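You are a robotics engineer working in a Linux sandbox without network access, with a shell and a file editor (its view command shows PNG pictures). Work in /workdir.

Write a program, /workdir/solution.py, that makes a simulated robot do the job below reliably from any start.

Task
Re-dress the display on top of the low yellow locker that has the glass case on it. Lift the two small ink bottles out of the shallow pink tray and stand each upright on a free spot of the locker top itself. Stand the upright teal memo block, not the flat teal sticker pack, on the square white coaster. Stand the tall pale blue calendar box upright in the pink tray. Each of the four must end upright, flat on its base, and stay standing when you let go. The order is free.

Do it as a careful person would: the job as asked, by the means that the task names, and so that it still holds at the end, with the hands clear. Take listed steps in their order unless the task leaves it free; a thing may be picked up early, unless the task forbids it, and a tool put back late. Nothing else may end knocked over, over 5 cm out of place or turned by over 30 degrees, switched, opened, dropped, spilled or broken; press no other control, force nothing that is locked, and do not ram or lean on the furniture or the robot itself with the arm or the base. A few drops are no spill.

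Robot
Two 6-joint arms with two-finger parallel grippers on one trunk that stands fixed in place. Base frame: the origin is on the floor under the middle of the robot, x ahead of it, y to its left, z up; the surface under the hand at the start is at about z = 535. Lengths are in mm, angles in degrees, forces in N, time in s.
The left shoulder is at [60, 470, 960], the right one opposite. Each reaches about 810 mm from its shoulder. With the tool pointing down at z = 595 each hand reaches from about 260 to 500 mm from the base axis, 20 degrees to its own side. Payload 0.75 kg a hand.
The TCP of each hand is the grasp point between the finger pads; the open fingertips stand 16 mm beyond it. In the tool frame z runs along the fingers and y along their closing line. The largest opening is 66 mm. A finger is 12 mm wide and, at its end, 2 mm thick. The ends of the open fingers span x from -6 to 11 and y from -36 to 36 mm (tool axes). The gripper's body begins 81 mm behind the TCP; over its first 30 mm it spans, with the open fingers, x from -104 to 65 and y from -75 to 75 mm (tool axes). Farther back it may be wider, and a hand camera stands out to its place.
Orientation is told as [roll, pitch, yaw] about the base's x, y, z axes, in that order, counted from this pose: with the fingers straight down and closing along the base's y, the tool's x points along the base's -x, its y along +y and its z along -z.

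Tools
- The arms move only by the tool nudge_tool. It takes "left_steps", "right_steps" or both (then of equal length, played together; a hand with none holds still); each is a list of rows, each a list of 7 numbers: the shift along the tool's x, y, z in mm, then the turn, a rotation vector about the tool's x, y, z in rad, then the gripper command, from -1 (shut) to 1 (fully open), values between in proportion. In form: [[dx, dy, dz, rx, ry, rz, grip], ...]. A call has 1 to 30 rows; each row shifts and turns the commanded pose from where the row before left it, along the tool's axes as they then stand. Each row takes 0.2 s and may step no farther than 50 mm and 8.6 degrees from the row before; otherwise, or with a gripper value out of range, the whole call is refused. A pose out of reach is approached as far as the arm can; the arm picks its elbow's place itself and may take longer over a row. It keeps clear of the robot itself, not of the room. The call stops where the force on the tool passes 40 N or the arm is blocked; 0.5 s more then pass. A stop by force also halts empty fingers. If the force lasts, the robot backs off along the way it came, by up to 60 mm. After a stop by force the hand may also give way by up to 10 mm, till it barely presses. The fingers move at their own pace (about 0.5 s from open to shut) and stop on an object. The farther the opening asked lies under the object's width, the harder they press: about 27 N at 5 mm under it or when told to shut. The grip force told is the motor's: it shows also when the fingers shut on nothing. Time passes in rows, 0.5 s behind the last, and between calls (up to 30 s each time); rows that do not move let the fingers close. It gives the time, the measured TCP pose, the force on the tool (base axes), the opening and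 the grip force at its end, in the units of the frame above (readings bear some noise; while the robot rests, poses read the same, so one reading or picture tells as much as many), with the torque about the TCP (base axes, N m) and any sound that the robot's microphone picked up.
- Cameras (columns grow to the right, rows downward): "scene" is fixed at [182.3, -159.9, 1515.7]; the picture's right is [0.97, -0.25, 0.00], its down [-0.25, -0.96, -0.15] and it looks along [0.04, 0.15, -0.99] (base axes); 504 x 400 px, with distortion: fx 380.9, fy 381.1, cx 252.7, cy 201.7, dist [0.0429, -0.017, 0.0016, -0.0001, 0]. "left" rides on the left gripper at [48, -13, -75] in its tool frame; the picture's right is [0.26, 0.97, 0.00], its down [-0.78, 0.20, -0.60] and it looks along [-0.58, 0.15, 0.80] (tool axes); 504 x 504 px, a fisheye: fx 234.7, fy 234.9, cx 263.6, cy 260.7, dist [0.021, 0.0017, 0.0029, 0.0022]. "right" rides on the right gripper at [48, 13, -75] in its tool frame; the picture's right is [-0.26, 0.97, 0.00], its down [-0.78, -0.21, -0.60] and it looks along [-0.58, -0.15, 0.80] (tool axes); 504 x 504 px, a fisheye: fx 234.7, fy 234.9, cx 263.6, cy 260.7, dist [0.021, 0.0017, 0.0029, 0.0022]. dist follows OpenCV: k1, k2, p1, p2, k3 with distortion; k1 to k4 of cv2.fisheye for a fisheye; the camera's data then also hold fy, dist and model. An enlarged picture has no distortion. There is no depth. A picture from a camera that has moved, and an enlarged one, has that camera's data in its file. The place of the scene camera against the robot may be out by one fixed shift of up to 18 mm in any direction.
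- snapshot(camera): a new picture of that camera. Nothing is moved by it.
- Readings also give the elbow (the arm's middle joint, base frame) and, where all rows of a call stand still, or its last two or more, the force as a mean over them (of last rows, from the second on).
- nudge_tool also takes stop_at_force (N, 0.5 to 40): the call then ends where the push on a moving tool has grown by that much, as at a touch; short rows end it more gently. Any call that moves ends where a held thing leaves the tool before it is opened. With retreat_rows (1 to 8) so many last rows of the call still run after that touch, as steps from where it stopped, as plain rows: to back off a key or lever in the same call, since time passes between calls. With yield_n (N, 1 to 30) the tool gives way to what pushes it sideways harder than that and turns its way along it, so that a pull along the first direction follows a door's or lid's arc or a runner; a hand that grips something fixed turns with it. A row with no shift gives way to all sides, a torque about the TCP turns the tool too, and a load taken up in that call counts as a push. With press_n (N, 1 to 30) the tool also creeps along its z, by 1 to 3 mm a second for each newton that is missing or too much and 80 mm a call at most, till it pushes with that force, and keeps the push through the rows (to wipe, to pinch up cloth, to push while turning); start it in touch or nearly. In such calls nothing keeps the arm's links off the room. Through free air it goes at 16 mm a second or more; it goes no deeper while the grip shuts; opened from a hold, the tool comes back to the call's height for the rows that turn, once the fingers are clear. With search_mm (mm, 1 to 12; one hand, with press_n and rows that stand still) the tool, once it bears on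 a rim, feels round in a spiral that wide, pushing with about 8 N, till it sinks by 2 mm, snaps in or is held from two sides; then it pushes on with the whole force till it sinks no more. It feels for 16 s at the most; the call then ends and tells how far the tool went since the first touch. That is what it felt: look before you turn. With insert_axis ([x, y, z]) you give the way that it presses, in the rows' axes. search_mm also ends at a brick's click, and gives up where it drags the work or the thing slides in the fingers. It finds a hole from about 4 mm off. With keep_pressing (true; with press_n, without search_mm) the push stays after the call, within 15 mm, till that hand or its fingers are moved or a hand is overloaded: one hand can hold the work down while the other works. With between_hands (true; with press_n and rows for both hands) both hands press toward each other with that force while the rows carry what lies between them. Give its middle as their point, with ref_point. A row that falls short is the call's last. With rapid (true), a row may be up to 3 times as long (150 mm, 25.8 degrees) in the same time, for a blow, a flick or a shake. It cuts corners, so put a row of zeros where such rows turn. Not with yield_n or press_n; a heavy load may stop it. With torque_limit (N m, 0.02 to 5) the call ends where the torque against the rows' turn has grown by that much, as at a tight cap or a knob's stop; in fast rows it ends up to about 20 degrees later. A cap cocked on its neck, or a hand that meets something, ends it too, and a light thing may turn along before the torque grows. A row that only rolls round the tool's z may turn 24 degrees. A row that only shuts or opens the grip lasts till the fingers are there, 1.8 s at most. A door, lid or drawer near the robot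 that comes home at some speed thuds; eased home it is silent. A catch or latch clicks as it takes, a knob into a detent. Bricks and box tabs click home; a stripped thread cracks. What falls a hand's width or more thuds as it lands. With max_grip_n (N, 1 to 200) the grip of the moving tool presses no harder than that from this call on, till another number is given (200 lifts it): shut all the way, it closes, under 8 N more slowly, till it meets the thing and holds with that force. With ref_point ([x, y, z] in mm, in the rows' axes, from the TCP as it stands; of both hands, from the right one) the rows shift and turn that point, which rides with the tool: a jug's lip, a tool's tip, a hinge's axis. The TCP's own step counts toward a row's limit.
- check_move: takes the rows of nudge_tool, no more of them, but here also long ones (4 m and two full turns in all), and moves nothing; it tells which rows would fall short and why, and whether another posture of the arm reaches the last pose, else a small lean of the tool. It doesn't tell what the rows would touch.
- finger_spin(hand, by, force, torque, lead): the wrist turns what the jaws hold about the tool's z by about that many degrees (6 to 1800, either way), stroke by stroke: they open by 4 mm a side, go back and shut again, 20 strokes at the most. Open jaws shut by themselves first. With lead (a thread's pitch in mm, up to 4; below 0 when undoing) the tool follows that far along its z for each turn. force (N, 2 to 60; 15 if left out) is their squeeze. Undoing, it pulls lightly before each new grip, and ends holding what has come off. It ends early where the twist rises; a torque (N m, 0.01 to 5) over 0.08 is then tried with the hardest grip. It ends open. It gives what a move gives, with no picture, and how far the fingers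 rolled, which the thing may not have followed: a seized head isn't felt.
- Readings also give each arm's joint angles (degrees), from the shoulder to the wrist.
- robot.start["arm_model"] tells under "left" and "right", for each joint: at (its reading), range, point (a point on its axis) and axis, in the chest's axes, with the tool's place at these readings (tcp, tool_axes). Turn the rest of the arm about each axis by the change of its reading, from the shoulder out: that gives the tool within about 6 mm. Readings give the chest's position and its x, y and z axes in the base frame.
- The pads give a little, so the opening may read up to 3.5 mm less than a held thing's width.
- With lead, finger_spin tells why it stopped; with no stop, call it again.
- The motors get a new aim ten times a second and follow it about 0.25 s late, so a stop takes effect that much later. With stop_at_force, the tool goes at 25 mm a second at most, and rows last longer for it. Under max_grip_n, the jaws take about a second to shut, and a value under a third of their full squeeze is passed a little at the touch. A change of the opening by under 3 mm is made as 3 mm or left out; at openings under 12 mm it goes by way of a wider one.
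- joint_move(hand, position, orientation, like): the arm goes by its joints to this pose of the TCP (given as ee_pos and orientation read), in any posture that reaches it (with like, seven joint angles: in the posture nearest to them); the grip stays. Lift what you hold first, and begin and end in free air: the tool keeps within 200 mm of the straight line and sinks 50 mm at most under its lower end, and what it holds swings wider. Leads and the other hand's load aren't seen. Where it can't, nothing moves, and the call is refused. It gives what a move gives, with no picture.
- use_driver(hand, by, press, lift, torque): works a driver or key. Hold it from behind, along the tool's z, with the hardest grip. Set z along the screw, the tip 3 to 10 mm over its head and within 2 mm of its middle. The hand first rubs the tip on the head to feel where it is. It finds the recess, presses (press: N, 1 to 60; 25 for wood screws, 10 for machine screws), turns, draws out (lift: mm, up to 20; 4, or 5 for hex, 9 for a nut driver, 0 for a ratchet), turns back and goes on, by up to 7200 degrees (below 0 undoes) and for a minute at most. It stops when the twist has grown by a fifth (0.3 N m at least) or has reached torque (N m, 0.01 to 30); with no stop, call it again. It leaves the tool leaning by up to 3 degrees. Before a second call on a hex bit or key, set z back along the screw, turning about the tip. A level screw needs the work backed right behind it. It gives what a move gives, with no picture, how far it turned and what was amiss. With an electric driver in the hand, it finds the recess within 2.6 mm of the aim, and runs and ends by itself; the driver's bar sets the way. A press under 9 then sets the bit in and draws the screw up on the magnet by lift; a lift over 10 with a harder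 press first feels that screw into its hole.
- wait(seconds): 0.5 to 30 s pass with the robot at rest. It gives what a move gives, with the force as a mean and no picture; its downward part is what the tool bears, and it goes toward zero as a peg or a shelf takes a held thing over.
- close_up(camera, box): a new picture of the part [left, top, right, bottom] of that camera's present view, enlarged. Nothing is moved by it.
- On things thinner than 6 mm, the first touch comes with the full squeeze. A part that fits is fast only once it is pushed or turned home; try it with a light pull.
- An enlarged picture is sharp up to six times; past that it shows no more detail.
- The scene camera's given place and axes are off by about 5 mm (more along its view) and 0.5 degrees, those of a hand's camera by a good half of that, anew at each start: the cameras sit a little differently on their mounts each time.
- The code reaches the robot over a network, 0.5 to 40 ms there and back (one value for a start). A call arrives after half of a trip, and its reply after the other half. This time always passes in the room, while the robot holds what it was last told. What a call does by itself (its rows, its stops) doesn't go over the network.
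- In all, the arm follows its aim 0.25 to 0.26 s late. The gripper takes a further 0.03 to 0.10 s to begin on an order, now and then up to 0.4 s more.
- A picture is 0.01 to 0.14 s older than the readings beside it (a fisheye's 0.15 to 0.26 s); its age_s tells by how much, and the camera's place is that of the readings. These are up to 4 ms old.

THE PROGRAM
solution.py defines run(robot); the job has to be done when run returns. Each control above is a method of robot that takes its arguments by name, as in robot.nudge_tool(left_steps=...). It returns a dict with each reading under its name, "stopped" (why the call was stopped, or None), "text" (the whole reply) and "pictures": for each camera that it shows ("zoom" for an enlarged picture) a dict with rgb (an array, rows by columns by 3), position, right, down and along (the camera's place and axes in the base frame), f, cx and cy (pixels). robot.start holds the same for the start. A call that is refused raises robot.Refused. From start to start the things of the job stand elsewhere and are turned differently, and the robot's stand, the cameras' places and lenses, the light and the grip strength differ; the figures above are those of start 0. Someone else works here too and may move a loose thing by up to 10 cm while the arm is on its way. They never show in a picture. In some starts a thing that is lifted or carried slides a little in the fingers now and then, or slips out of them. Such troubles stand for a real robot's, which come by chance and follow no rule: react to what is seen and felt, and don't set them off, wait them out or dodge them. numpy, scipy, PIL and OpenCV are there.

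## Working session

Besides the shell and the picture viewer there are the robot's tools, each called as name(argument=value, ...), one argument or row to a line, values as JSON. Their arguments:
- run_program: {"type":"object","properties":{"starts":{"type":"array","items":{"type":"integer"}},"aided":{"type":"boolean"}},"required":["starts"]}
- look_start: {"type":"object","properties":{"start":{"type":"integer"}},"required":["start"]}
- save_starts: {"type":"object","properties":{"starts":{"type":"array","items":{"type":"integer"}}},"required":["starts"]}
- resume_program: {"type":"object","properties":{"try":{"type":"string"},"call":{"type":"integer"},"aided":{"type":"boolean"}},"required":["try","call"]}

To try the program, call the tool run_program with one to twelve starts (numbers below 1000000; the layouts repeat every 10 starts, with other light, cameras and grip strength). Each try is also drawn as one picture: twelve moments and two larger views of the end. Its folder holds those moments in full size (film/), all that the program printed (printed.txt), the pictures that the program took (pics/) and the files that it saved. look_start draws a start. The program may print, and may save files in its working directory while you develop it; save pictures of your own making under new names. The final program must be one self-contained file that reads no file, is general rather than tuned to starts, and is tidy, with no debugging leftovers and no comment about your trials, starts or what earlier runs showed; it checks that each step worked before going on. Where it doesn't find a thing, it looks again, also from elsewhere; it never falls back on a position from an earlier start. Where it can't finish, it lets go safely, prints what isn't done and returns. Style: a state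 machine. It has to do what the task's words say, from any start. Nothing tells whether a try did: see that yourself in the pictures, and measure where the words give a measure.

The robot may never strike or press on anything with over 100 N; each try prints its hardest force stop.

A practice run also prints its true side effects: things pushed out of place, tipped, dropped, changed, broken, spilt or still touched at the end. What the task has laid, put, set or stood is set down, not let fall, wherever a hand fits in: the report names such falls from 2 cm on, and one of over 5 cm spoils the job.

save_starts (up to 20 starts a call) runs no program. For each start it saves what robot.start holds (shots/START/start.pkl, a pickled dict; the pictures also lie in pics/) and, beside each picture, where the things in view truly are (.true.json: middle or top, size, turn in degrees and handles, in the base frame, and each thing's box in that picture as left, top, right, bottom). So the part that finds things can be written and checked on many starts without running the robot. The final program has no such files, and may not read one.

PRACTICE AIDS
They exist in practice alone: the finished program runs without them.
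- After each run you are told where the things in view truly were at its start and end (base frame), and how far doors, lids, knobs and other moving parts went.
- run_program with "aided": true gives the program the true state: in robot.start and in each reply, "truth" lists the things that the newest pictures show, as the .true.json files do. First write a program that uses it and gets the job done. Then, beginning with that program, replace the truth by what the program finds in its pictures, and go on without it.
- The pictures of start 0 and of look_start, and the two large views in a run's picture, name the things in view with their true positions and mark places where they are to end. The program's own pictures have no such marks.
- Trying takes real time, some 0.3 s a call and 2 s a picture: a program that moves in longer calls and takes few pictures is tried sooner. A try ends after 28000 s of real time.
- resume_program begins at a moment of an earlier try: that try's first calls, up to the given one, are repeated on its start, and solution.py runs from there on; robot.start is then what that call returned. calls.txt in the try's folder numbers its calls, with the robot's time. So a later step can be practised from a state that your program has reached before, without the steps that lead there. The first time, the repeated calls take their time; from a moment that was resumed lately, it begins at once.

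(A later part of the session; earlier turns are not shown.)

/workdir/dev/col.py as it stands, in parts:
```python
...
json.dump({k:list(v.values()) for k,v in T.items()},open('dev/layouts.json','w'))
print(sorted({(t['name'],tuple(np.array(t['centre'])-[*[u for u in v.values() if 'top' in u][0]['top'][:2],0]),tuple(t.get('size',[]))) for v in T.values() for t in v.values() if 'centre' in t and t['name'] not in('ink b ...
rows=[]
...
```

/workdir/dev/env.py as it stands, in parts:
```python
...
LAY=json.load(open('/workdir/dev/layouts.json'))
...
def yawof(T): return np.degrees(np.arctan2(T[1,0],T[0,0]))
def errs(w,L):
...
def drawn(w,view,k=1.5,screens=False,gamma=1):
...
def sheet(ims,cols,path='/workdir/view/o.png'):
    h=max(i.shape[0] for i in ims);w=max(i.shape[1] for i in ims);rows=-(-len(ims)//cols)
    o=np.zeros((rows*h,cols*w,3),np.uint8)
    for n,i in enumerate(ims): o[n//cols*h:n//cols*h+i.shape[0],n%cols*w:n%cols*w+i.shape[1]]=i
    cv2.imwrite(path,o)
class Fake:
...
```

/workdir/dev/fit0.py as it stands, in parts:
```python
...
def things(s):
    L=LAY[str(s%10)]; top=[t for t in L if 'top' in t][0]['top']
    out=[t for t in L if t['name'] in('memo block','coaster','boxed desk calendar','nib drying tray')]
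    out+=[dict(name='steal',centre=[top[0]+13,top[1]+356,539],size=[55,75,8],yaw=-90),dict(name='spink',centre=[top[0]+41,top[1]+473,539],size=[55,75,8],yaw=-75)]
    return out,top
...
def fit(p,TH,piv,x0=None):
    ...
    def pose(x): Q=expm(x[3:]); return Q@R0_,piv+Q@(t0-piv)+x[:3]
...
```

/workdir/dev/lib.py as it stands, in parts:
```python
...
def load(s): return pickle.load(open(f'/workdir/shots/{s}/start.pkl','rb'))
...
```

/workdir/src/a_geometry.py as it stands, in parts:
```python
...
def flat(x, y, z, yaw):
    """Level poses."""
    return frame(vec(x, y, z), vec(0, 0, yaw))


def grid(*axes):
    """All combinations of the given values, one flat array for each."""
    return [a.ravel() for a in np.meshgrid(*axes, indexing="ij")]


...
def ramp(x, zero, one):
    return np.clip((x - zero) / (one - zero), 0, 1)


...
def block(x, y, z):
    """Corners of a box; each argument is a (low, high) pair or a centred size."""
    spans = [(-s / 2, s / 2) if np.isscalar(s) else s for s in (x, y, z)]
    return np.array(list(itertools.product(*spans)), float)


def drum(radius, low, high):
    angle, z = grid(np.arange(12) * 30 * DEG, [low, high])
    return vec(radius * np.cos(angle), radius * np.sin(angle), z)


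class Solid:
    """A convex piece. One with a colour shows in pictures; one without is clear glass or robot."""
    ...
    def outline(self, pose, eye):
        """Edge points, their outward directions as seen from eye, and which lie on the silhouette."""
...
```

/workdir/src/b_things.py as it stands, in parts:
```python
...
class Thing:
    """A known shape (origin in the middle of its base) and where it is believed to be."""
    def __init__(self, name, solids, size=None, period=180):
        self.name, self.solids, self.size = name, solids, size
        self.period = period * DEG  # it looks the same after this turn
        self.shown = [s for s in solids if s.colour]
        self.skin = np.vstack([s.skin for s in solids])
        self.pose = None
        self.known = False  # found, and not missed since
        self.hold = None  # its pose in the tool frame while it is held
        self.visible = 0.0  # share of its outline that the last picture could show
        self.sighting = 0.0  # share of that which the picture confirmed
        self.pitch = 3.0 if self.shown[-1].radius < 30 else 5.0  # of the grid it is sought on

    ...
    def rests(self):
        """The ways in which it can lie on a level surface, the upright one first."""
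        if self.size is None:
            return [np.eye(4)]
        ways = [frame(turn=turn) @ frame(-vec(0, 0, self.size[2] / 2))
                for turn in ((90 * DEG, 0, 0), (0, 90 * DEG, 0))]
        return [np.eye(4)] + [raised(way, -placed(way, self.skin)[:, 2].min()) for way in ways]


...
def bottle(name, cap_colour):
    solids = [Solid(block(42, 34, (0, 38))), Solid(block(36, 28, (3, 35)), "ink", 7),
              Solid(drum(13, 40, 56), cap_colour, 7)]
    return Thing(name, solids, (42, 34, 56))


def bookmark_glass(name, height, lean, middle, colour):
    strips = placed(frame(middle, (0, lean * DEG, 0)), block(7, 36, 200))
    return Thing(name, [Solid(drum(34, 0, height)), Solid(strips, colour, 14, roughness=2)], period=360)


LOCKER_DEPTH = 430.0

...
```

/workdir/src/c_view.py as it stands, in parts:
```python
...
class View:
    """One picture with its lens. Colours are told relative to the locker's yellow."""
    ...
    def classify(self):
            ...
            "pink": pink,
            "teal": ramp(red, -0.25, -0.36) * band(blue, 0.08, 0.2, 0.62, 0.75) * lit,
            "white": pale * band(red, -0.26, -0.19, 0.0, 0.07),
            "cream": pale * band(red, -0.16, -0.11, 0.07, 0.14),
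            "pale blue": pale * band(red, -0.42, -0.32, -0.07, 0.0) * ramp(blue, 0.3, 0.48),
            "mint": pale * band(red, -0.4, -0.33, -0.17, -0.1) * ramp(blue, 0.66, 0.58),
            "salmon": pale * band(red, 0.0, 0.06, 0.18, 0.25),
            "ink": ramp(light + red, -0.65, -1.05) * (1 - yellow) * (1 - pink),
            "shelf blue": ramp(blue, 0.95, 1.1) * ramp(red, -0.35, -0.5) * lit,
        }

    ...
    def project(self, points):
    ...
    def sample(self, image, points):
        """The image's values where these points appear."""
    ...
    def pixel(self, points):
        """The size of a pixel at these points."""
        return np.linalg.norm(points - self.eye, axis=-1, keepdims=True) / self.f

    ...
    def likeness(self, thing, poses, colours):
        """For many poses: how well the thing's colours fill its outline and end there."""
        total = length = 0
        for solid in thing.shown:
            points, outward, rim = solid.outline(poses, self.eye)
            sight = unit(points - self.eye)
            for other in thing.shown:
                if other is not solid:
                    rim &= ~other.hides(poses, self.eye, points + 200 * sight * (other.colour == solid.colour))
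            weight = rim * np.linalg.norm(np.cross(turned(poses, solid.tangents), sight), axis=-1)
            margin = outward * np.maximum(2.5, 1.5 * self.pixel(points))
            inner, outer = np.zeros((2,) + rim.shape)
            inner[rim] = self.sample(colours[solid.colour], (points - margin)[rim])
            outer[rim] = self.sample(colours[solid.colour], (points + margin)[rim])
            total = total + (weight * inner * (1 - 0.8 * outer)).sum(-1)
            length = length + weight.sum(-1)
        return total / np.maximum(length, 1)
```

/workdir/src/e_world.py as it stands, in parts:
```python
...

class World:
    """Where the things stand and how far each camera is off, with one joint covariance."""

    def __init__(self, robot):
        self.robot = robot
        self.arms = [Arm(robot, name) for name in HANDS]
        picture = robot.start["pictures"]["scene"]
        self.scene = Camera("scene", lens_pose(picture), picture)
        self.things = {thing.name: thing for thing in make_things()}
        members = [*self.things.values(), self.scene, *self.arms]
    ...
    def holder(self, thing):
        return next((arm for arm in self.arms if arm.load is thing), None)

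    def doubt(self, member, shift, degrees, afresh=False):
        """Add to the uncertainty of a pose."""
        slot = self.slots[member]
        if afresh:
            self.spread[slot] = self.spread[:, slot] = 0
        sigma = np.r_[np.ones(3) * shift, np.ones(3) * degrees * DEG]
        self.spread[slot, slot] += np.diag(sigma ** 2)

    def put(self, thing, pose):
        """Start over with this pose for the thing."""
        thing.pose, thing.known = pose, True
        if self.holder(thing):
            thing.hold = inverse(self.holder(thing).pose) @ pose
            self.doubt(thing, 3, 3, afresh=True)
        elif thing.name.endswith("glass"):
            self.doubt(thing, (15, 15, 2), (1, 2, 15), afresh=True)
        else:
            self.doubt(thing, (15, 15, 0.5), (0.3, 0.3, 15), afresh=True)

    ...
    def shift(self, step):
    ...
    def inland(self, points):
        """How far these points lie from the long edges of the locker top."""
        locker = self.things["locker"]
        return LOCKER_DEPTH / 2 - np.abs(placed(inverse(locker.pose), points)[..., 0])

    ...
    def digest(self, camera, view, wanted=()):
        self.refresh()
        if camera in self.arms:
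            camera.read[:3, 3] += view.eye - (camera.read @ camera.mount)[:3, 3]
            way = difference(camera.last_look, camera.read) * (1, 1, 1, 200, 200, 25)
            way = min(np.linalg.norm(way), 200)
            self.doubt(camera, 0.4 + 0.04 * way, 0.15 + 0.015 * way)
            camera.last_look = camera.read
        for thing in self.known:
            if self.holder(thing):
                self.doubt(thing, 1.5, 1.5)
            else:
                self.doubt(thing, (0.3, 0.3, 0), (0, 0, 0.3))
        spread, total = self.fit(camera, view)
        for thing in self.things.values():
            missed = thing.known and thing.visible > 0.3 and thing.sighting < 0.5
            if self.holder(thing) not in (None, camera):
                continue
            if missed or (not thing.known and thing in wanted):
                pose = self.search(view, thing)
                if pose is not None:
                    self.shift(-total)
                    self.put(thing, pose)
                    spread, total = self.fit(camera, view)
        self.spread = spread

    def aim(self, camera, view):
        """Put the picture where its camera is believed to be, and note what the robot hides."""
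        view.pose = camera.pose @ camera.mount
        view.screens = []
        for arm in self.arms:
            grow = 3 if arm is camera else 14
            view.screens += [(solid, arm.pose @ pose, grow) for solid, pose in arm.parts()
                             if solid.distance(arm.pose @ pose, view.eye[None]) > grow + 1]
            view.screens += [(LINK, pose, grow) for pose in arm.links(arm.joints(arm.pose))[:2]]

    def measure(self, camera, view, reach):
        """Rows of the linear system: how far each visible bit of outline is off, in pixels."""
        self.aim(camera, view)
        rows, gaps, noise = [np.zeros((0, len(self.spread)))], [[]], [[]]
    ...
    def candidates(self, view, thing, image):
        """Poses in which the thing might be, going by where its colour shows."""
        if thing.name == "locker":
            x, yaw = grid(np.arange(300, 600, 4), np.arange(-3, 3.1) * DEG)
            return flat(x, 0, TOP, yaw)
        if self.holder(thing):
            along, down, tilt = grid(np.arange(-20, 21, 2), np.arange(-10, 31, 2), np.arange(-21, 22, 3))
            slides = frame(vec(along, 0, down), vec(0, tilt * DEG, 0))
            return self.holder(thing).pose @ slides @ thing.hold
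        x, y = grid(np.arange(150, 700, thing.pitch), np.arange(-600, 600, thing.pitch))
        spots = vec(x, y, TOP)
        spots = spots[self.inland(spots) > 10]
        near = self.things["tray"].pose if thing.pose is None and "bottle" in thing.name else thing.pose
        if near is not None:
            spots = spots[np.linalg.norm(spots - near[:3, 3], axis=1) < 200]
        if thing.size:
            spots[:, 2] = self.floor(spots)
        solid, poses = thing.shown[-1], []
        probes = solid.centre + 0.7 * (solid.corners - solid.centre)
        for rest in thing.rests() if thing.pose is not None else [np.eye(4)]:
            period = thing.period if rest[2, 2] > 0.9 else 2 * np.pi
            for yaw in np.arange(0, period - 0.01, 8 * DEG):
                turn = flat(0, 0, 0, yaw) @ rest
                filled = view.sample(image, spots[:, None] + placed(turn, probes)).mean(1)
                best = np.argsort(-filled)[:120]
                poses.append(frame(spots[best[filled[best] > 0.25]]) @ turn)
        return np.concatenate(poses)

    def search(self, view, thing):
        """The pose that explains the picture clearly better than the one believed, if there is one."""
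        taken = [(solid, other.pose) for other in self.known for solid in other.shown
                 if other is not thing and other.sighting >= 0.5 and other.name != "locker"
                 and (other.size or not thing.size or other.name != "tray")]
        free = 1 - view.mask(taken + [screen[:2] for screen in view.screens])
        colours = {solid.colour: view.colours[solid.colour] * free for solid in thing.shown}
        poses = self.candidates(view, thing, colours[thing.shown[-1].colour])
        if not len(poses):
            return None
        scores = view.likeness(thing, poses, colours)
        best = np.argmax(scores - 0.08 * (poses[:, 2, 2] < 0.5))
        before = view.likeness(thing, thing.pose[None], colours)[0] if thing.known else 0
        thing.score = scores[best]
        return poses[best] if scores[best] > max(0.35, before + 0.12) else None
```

View /workdir/view/o.png

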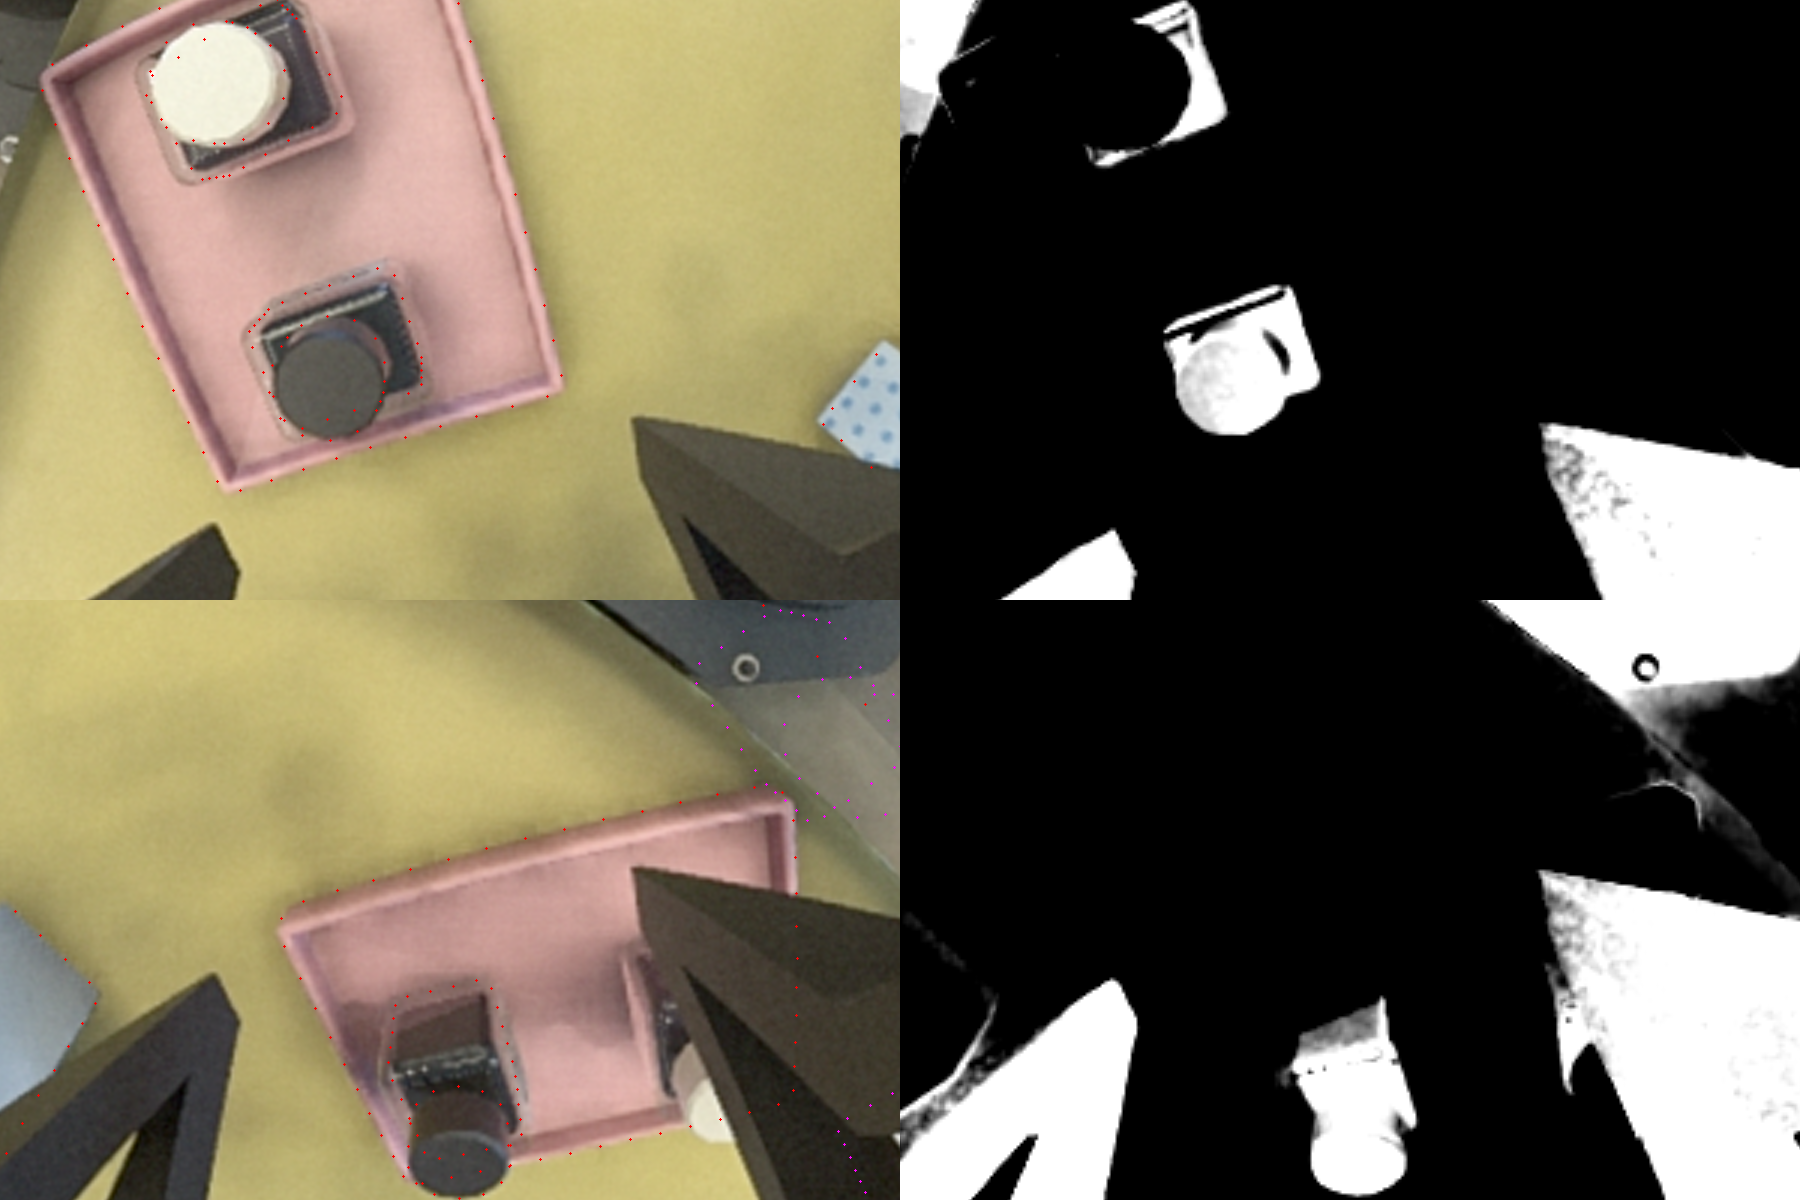

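```bash
cd /workdir && cat > dev/meas.py <<'EOF'
exec(open('/workdir/dev/env.py').read())
import fit0
V=[]
for s in range(0,60):
    st=load(s); TH,top=fit0.things(s)
    for c in ('scene','left','right'):
        p=st['pictures'][c]; piv=np.array(p['position'] if c=='scene' else st[c+'_ee_pos'])
        try: x,(R,t),sd,n,med,_=fit0.fit(p,TH,piv)
        except Exception as e: continue
        if n<70 or med>.4 or sd[:3].max()>5: continue
        v=View(p); v.pose=np.eye(4); v.pose[:3,:3]=R; v.pose[:3,3]=t-[top[0],top[1],535]
        v.colours={k:v.colours[k].astype(np.float32) for k in('yellow','shelf blue')}; v.rgb=None
        V.append((c,v))
print(len(V),sum(c=='scene' for c,v in V))
def score(sol,cams):
    tot=0
    for c,v in V:
        if c not in cams: continue
        P,o,rim=sol.outline(np.eye(4),v.eye); m=o*v.pixel(P)*1.5
        if rim.any(): tot+=(v.sample(v.colours[sol.colour],(P-m)[rim])-v.sample(v.colours[sol.colour],(P+m)[rim])).sum()
    return tot
lte=lambda a,b:a[2]==b[2]==0 and a[0]==b[0]
for cams in(('scene',),('left','right')):
    print('rear',[(x,int(score(Solid(block((-500,x),900,(-400,0)),'yellow',20,lte),cams))) for x in range(222,240,2)])
print('front',[(x,int(score(Solid(block((x,500),900,(-400,0)),'yellow',20,lte),('left','right')))) for x in range(-226,-196,2)])
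p=np.array([203,340,-140,130,110,700.])
f=lambda p:score(Solid(block(p[0:2],p[2:4],p[4:6]),'shelf blue',20),('scene',))
for step in(16,8,8,4,2):
    for i in range(5):
        c=[p+np.eye(6)[i]*k*step for k in range(-2,3)]; sc=[f(q) for q in c]; p=c[int(np.argmax(sc))]
    print(p,int(max(sc)))
ims=[]
S=Solid(block(p[0:2],p[2:4],p[4:6]),'shelf blue',10)
for c,v in [x for x in V if x[0]=='scene'][:6]:
    im=np.ascontiguousarray(v.lens['rgb'][:,:,::-1]); u,w=v.project(S.points)
    for a,b in zip(u,w): cv2.circle(im,(int(a),int(b)),1,(0,0,255),-1)
    ims.append(im)
sheet(ims,3)
EOF
python3 dev/meas.py
```

```text
91 5
rear [(222, 4), (224, 3), (226, 2), (228, 2), (230, 2), (232, 2), (234, 2), (236, 3), (238, 9)]
rear [(222, 20), (224, 23), (226, 29), (228, 45), (230, 85), (232, 191), (234, 433), (236, 770), (238, 1060)]
front [(-226, -31), (-224, -30), (-222, -28), (-220, -26), (-218, -22), (-216, -20), (-214, -22), (-212, -24), (-210, -24), (-208, -21), (-206, -21), (-204, -23), (-202, -24), (-200, -25), (-198, -22)]
[ 187.  308. -140.  162.  142.  700.] 19
[ 187.  308. -140.  154.  134.  700.] 20
[ 187.  316. -140.  154.  126.  700.] 22
[ 187.  320. -136.  154.  126.  700.] 22
[ 187.  318. -134.  154.  128.  700.] 23
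```

```bash
cd /workdir && python3 - <<'EOF'
s=open('dev/meas.py').read()
s=s.replace("if n<70 or med>.4 or sd[:3].max()>5: continue","if n<60 or med>.4 or (c!='scene' and sd[:3].max()>5): continue")
s=s.replace("range(222,240,2)","range(232,250,2)").replace("range(-226,-196,2)","range(-200,-170,2)").replace("'shelf blue',20),('scene',))","'shelf blue',20),('scene','left','right'))")
s=s.replace("p=np.array([203,340,-140,130,110,700.])","p=np.array([190,330,-136,150,110,700.])")
open('dev/meas.py','w').write(s)
EOF
python3 dev/meas.py
```

```text
144 53
rear [(232, 335), (234, 385), (236, 452), (238, 596), (240, 771), (242, 780), (244, 668), (246, 460), (248, 197)]
rear [(232, 201), (234, 453), (236, 807), (238, 1106), (240, 1247), (242, 1169), (244, 872), (246, 510), (248, 242)]
front [(-200, -26), (-198, -23), (-196, -20), (-194, -20), (-192, -17), (-190, -17), (-188, -14), (-186, -4), (-184, 0), (-182, 7), (-180, 20), (-178, 31), (-176, 29), (-174, 25), (-172, 17)]
[ 190.  346. -168.  150.  110.  700.] 456
[ 190.  354. -168.  150.  110.  700.] 461
[ 190.  354. -168.  150.  110.  700.] 461
[ 194.  350. -168.  154.  110.  700.] 574
[ 192.  346. -168.  154.  110.  700.] 588
```

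View /workdir/view/o.png

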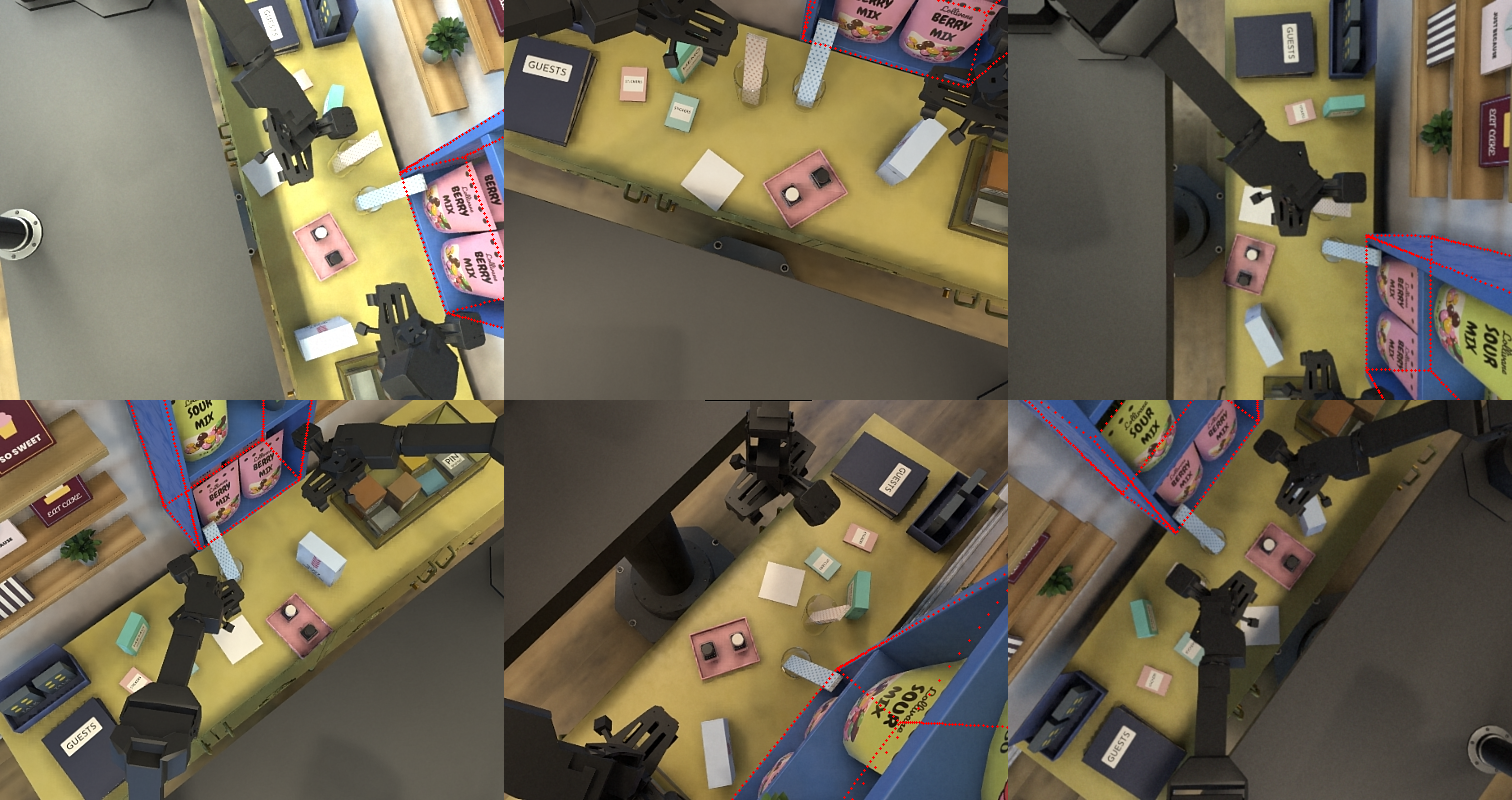

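```bash
cd /workdir && python3 - <<'EOF'
p='/workdir/src/b_things.py'; s=open(p).read()
s=s.replace("LOCKER_DEPTH = 430.0","LOCKER_DEPTH = 420.0")
s=s.replace('''    solids = [Solid(block(42, 34, (0, 38))), Solid(block(36, 28, (3, 35)), "ink", 7),
              Solid(drum(13, 40, 56), cap_colour, 7)]''','''    solids = [Solid(block(42, 34, (0, 38))), Solid(block(36, 28, (27, 35)), "ink", 6, roughness=1.2),
              Solid(drum(13, 42, 56), cap_colour, 7)]''')
s=s.replace('''    return [
        Thing("locker", [locker]),
''','''    wall = Solid(block((LOCKER_DEPTH / 2 + 22, 400), 1800, (0, 900)), pitch=2000)
    shelf = Solid(block(160, 322, (110, 700)), "shelf blue", 25, roughness=2)
    return [
        Thing("locker", [locker, wall]),
        Thing("shelf", [shelf]),
''')
s=s.replace('''        self.shown = [s for s in solids if s.colour]
''','''        self.furniture = name in ("locker", "shelf")
        self.shown = [s for s in solids if s.colour]
''')
open(p,'w').write(s)
p='/workdir/src/c_view.py'; s=open(p).read()
s=s.replace("        total = length = 0\n","        product = 1\n")
s=s.replace('''            total = total + (weight * inner * (1 - 0.8 * outer)).sum(-1)
            length = length + weight.sum(-1)
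        return total / np.maximum(length, 1)
''','''            product = product * ((weight * inner * (1 - 0.8 * outer)).sum(-1) + 0.3) / (weight.sum(-1) + 1)
        return product ** (1 / len(thing.shown))
''')
open(p,'w').write(s)
p='/workdir/src/e_world.py'; s=open(p).read()
a=s.index("        for thing in self.things.values():\n            missed"); b=s.index("    def aim(")
s=s[:a]+'''        for thing in self.things.values():
            missed = thing.known and thing.visible > 0.3 and thing.sighting < SURE and not thing.furniture
            if self.holder(thing) in (None, camera) and (missed or (thing in wanted and not thing.known)):
                spread, total = self.retry(camera, view, thing, total) or (spread, total)
        self.spread = spread

    def retry(self, camera, view, thing, total):
        """Seek the thing anew and fit the picture again; undo that unless it then matches better."""
        pose = self.search(view, thing)
        if pose is None:
            return None
        needed = 0.2 if thing.furniture else max(0.5, thing.sighting + 0.1 if thing.known else 0)
        before = [dict(vars(member)) for member in self.slots], self.spread.copy()
        self.shift(-total)
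        self.put(thing, pose)
        result = self.fit(camera, view)
        if thing.sighting >= needed:
            return result
        for member, state in zip(self.slots, before[0]):
            vars(member).update(state)
        self.spread = before[1]
        self.aim(camera, view)
        return None

'''+s[b:]
s=s.replace('''class World:
''','''SURE = 0.65  # a thing is confirmed when this share of its visible outline matches


class World:
''')
s=s.replace('''            return flat(x, 0, TOP, yaw)
''','''            return flat(x, 0, TOP, yaw)
        if thing.name == "shelf":
            x, y = grid(np.arange(220, 261, 4), np.arange(-500, 500, 5))
            return self.things["locker"].pose @ flat(x, y, 0, 0)
''')
s=s.replace('''other.sighting >= 0.5 and other.name != "locker"''','''other.sighting >= 0.5 and not other.furniture''')
s=s.replace("max(0.35, before + 0.12)","max(0.06 if thing.furniture else 0.35, before + 0.05)")
open(p,'w').write(s)
EOF
cat > dev/t_det.py <<'EOF'
exec(open('/workdir/dev/env.py').read())
ims=[]
for s in eval(sys.argv[1]):
    st=load(s); w=World(Fake(st)); v=View(st['pictures']['scene']); w.digest(w.scene,v,w.things.values())
    L=LAY[str(s%10)]; top=[t for t in L if 'top' in t][0]['top']; E=errs(w,L)
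    for n,c in (('shelf',(270,-7)),('teal sticker pack',(13,356)),('pink sticker pack',(41,473)),('tall glass',(90,225)),('low glass',(120,116)),('locker',(30,-top[1]))):
        t=w.things[n]; E[n]=np.r_[t.pose[:2,3]-top[:2]-np.array(c),(yawof(t.pose)+180)%360-180 if 'stick' not in n else 0] if t.known else None
    m=np.median([e for e in E.values() if e is not None],0)
    bad={k[:5]:(e-m).round().tolist() for k,e in E.items() if e is not None and (np.hypot(*(e-m)[:2])>12 or abs(e[2])>20)}
    print(s,'missing',[k[:5] for k,e in E.items() if e is None],bad or '')
    if len(sys.argv)>2: ims.append(drawn(w,v,1.3,True))
if ims: sheet(ims,3)
EOF
export OMP_NUM_THREADS=1 OPENBLAS_NUM_THREADS=1; (python3 dev/t_det.py "range(0,30)" > /tmp/a.txt & python3 dev/t_det.py "range(30,60)" > /tmp/b.txt; wait); cat /tmp/a.txt /tmp/b.txt | tr -d "'"
```

```text
0 missing [coast, memo , white, shelf, pink ] {black: [-6.0, -1.0, 84.0], teal : [162.0, 312.0, 0.0], locke: [-3.0, 14.0, 0.0]}
1 missing [memo , white, shelf] 
2 missing [coast, teal ] {shelf: [13.0, -64.0, 4.0], tall : [-193.0, -26.0, 67.0], locke: [9.0, 14.0, 0.0]}
3 missing [coast, shelf, pink , tall ] {white: [-1.0, -0.0, 75.0], teal : [163.0, 373.0, -0.0], low g: [63.0, 534.0, -153.0]}
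4 missing [white, black, shelf] {tall : [-76.0, 386.0, -67.0], locke: [19.0, 0.0, 1.0]}
5 missing [coast, white, teal , tall , low g] {calen: [174.0, 194.0, 27.0], black: [0.0, -3.0, -84.0], shelf: [18.0, -19.0, -1.0]}
6 missing [memo , white, teal , pink ] {tray: [-36.0, -0.0, 3.0], coast: [82.0, -460.0, -18.0], calen: [120.0, 242.0, -17.0], black: [-35.0, 0.0, 5.0], shelf: [-27.0, -3.0, -2.0], tall : [42.0, -2.0, 179.0], low g: [27.0, 602.0, -137.0], locke: [-37.0, 13.0, 2.0]}
7 missing [memo , white, pink , tall ] {shelf: [11.0, -35.0, 3.0], teal : [163.0, 300.0, 0.0]}
8 missing [calen, black, teal , pink ] 
9 missing [black, shelf] {tall : [-72.0, 381.0, -58.0], locke: [21.0, -11.0, 0.0]}
10 missing [coast, memo , white, shelf, teal , pink ] {black: [-0.0, 2.0, 81.0], tall : [-119.0, -504.0, 129.0], locke: [-1.0, -18.0, -0.0]}
11 missing [memo , white, teal , pink ] {coast: [264.0, 410.0, 21.0], tall : [-236.0, 7.0, 68.0]}
12 missing [coast, white, black, teal , tall ] {shelf: [-21.0, 391.0, -1.0], locke: [-34.0, -20.0, 0.0]}
13 missing [calen, black, shelf, teal ] {white: [-0.0, -0.0, 70.0]}
14 missing [memo , calen, white, shelf, low g] {black: [-1.0, 3.0, -86.0]}
15 missing [memo , white, black, teal , pink , low g] {calen: [175.0, 205.0, 34.0], tall : [-99.0, -323.0, 119.0]}
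16 missing [coast, calen, white, black, shelf, teal ] {locke: [17.0, 10.0, 2.0]}
17 missing [coast, memo , white, black, teal , pink , low g] {shelf: [-0.0, -46.0, 12.0], tall : [136.0, -470.0, 132.0]}
18 missing [teal , pink ] 
19 missing [memo , shelf] {white: [-1.0, -0.0, -85.0], tall : [135.0, -48.0, 178.0]}
20 missing [white, black, shelf, teal , pink ] {coast: [57.0, -444.0, -15.0], calen: [248.0, 275.0, -12.0], tall : [77.0, 1.0, -177.0], low g: [-235.0, -278.0, 98.0], locke: [-1.0, 16.0, 1.0]}
21 missing [calen, white, black, shelf, pink ] {locke: [19.0, 0.0, 0.0]}
22 missing [white, black] {coast: [-22.0, 390.0, 13.0], shelf: [20.0, 252.0, 0.0], locke: [11.0, 16.0, 1.0]}
23 missing [calen, black, shelf, teal ] {coast: [2.0, -319.0, 13.0], white: [0.0, 0.0, -75.0], tall : [-125.0, -48.0, 82.0]}
24 missing [calen, white, black, shelf, teal , pink ] {locke: [-24.0, -8.0, -0.0]}
25 missing [shelf] {locke: [1.0, -13.0, 0.0]}
26 missing [calen, black] {shelf: [40.0, 214.0, -1.0], locke: [20.0, 13.0, 0.0]}
27 missing [calen, white] {black: [-2.0, -1.0, -80.0], shelf: [22.0, 293.0, -4.0], locke: [-1.0, -15.0, -0.0]}
28 missing [shelf, pink , low g] {coast: [238.0, -397.0, 7.0], white: [-0.0, 0.0, 80.0], teal : [-133.0, -128.0, -1.0], tall : [-183.0, -31.0, 130.0], locke: [1.0, 13.0, -0.0]}
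29 missing [shelf] {white: [-5.0, 1.0, 84.0], black: [63.0, -184.0, -11.0], locke: [21.0, -2.0, -1.0]}
30 missing [memo , teal , pink ] {shelf: [17.0, -20.0, -2.0], tall : [-117.0, -501.0, 106.0]}
31 missing [memo , white, shelf, teal , pink , tall ] {black: [103.0, 145.0, 34.0]}
32 missing [memo , pink , tall ] {black: [2.0, -2.0, 87.0], shelf: [13.0, -7.0, -1.0], teal : [167.0, 295.0, 0.0]}
33 missing [shelf, teal , pink , low g] {tall : [-76.0, 390.0, -173.0]}
34 missing [black, shelf, teal , pink ] {locke: [19.0, -8.0, 0.0]}
35 missing [white, shelf] 
36 missing [coast, memo , white, shelf, teal , pink , tall ] {low g: [-239.0, 143.0, 139.0], locke: [-2.0, -14.0, -0.0]}
37 missing [coast, white, shelf, teal ] {black: [2.0, 1.0, -76.0], tall : [-107.0, -493.0, 97.0]}
38 missing [coast, white, black] {shelf: [37.0, 237.0, -2.0], tall : [5.0, -9.0, 73.0], locke: [18.0, -5.0, -0.0]}
39 missing [black, shelf] {locke: [0.0, -18.0, -0.0]}
40 missing [coast, white, shelf, pink ] {black: [-5.0, -1.0, 90.0], teal : [162.0, 299.0, 0.0], tall : [74.0, 10.0, -165.0]}
41 missing [calen, shelf, pink ] 
42 missing [memo , white, teal , pink , tall ] {black: [-4.0, 0.0, -88.0], shelf: [14.0, -11.0, -8.0]}
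43 missing [memo , black, shelf, pink ] {teal : [152.0, 305.0, 0.0]}
44 missing [memo , calen, shelf, pink ] {black: [115.0, -86.0, 35.0], locke: [19.0, -18.0, 0.0]}
45 missing [memo , shelf, teal , pink ] {white: [-0.0, -2.0, 80.0], black: [-0.0, -2.0, 82.0]}
46 missing [memo , white, shelf, teal , pink ] {locke: [19.0, -24.0, 0.0]}
47 missing [memo , white, black, shelf, pink ] {teal : [168.0, 308.0, 0.0], locke: [-7.0, -18.0, -1.0]}
48 missing [memo , black, teal , pink ] 
49 missing [black, shelf, pink ] 
50 missing [coast, memo , white, teal , pink ] {black: [-0.0, 2.0, 72.0], tall : [-118.0, -495.0, 123.0], locke: [0.0, -16.0, -0.0]}
51 missing [memo , white, shelf, teal , pink ] {black: [0.0, 4.0, -81.0], tall : [-113.0, -503.0, 103.0], locke: [12.0, -4.0, 2.0]}
52 missing [shelf] {memo : [0.0, 15.0, 20.0], black: [-1.0, -2.0, -87.0]}
53 missing [memo , calen, white, teal , pink , low g] 
54 missing [shelf, teal , pink ] {calen: [47.0, 242.0, 38.0], low g: [-16.0, -224.0, 129.0], locke: [20.0, -2.0, -0.0]}
55 missing [shelf] {white: [-0.0, -1.0, -78.0]}
56 missing [coast, white, teal , pink ] {black: [-3.0, 0.0, 84.0], shelf: [25.0, 12.0, 1.0]}
57 missing [white, shelf, pink , tall ] {black: [0.0, -1.0, 52.0], teal : [167.0, 382.0, 1.0], low g: [62.0, 541.0, -135.0], locke: [-4.0, 15.0, -0.0]}
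58 missing [memo , pink , low g] {white: [-1.0, 0.0, 82.0], shelf: [20.0, -9.0, -11.0], teal : [173.0, 343.0, -1.0], tall : [-118.0, -531.0, -166.0]}
59 missing [black, shelf, teal ] {locke: [21.0, 11.0, -0.0]}
```

```bash
cd /workdir && cat > dev/v.py <<'EOF'
exec(open('/workdir/dev/env.py').read())
ims=[]
for s in (1,4,9,25,35,26,38,46):
    v=View(load(s)['pictures']['scene']); im=v.rgb[:,:,::-1].astype(np.uint8)
    m=np.clip(v.colours['shelf blue'][...,None]*np.array([255,60,0])+v.colours['yellow'][...,None]*np.array([0,150,150]),0,255).astype(np.uint8)
    ims+=[cv2.resize(x,None,fx=.75,fy=.75,interpolation=cv2.INTER_AREA) for x in(im,m)]
sheet(ims,4)
EOF
python3 dev/v.py
```

```text
(no output)
```

View /workdir/view/o.png

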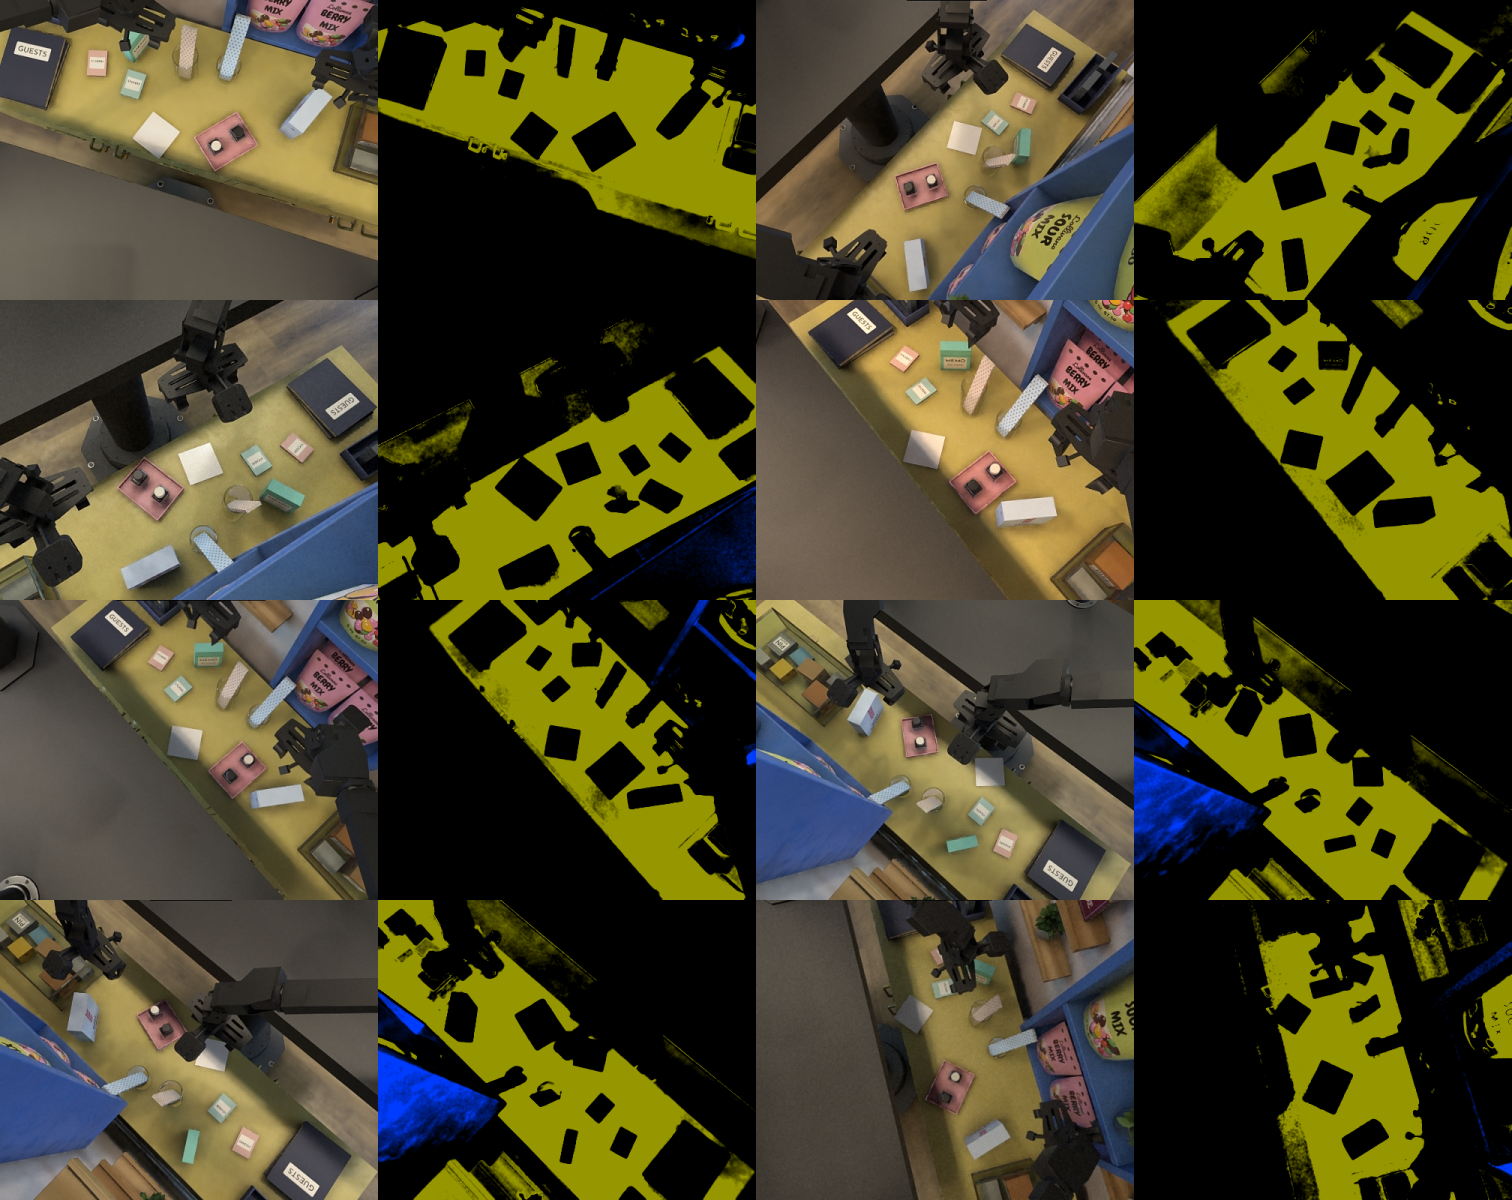

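```bash
cd /workdir && python3 - <<'EOF'
p='/workdir/src/b_things.py'; s=open(p).read()
s=s.replace('''    shelf = Solid(block(160, 322, (110, 700)), "shelf blue", 25, roughness=2)
    return [
        Thing("locker", [locker, wall]),
        Thing("shelf", [shelf]),
''','''    shelf = Solid(block((160, 318), 322, (110, 700)), "shelf blue", 25, lambda a, b: min(a[2], b[2]) < 700, 3)
    return [
        Thing("locker", [locker, shelf, wall]),
''')
s=s.replace('name in ("locker", "shelf")','name == "locker"')
open(p,'w').write(s)
p='/workdir/src/c_view.py'; s=open(p).read()
s=s.replace('''ramp(blue, 0.95, 1.1) * ramp(red, -0.35, -0.5) * lit,''','''ramp(blue - red, 0.92, 1.1) * ramp(blue, 0.62, 0.72) * lit,
            "ground": np.maximum(yellow, pink),''')
s=s.replace('''            inner[rim] = self.sample(colours[solid.colour], (points - margin)[rim])
            outer[rim] = self.sample(colours[solid.colour], (points + margin)[rim])
            product = product * ((weight * inner * (1 - 0.8 * outer)).sum(-1) + 0.3) / (weight.sum(-1) + 1)
''','''            image = colours[solid.colour]
            around = (1 - 0.8 * image) * (1 if thing.furniture else 0.6 + 0.4 * self.colours["ground"])
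            inner[rim] = self.sample(image, (points - margin)[rim])
            outer[rim] = self.sample(around, (points + margin)[rim])
            product = product * ((weight * inner * outer).sum(-1) + 0.3) / (weight.sum(-1) + 1)
''')
open(p,'w').write(s)
p='/workdir/src/e_world.py'; s=open(p).read()
a=s.index('''        if thing.name == "locker":'''); b=s.index("        if self.holder(thing):\n            along")
s=s[:a]+'''        if thing.furniture:
            x, y = grid(np.arange(340, 560, 5), np.arange(-400, 200, 7))
            return flat(x, y, TOP, 0)
'''+s[b:]
s=s.replace('''            self.doubt(thing, 3, 3, afresh=True)
''','''            self.doubt(thing, 3, 3, afresh=True)
        elif thing.furniture:
            self.doubt(thing, (15, 15, 0.5), (0.1, 0.1, 1), afresh=True)
''')
s=s.replace('''        spots = spots[self.inland(spots) > 10]
''','''        spots = spots[(self.inland(spots) > 10) & (view.pixel(spots)[:, 0] < thing.shown[-1].radius / 7.5)]
''')
s=s.replace("max(0.06 if thing.furniture else 0.35, before + 0.05)","max(0.06 if thing.furniture else 0.35 if thing.known else 0.45, before + 0.05)")
s=s.replace("needed = 0.2 if thing.furniture else max(0.5, thing.sighting + 0.1 if thing.known else 0)","needed = 0.2 if thing.furniture else max(0.5, thing.sighting + 0.1) if thing.known else SURE")
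open(p,'w').write(s)
s=open('dev/t_det.py').read()
s=s.replace("('shelf',(270,-7)),","").replace("(30,-top[1])","(30,-7)").replace("if e is None]","if e is None and 'bottle' not in k]")
s=s.replace("    print(s,","    if bad or 'all' in sys.argv or E['locker'] is None: print(s,{k[:5]:round(w.things[k].score,2) for k in E if k[:5] in bad},")
s=s.replace("'missing',[k[:5] for k,e in E.items() if e is None and 'bottle' not in k],","")
open('dev/t_det.py','w').write(s)
EOF
export OMP_NUM_THREADS=1 OPENBLAS_NUM_THREADS=1; (python3 dev/t_det.py "range(0,30)" > /tmp/a.txt & python3 dev/t_det.py "range(30,60)" > /tmp/b.txt; wait); cat /tmp/a.txt /tmp/b.txt | tr -d "'" | sed 's/np.float64//g; s/\.0//g'
```

```text
2 {tall : (0.54)} {tall : [-196, -24, 72]}
4 {locke: (0.32)} {locke: [19, 47, 1]}
6 {tall : (0.54)} {tall : [77, 3, -176]}
9 {locke: (0.31)} {locke: [17, 161, 0]}
14 {locke: (0.43)} {locke: [-2, -17, 0]}
15 {locke: (0.25)} {locke: [19, 10, -0]}
16 {calen: (0.45)} {calen: [214, 336, 56]}
19 {white: (0.48)} {white: [-1, -0, -85]}
20 {tall : (0.53)} {tall : [76, 2, -178]}
21 {locke: (0.27)} {locke: [19, 30, 0]}
28 {tall : (0.52)} {tall : [-186, -31, 128]}
29 {locke: (0.25)} {locke: [20, 105, -0]}
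33 {low g: (0.45)} {low g: [70, 484, 156]}
34 {locke: (0.29)} {locke: [-45, 303, -0]}
40 {tall : (0.53)} {tall : [77, 8, -169]}
42 {locke: (0.23)} {locke: [-4, 305, 0]}
44 {locke: (0.31)} {locke: [19, 29, 0]}
46 {locke: (0.3)} {locke: [19, 12, 0]}
51 {tall : (0.55)} {tall : [74, 1, -176]}
54 {locke: (0.32)} {locke: [-1, -15, -0]}
57 {low g: (0.48)} {low g: [113, -232, 139]}
58 {tall : (0.46)} {tall : [-118, -530, -166]}
59 {locke: (0.28)} {locke: [3, -85, -0]}
```

```bash
cd /workdir && python3 - <<'EOF'
p='/workdir/src/b_things.py'; s=open(p).read()
s=s.replace("roughness=2)], period=360)","roughness=2)], period=1)")
open(p,'w').write(s)
s=open('dev/t_det.py').read()
s=s.replace("drawn(w,v,1.3,True)","drawn(w,v,1.0)")
open('dev/t_det.py','w').write(s)
EOF
python3 dev/t_det.py "(4,15,21,46,34,42)" pic >/dev/null
```

```text
(no output)
```

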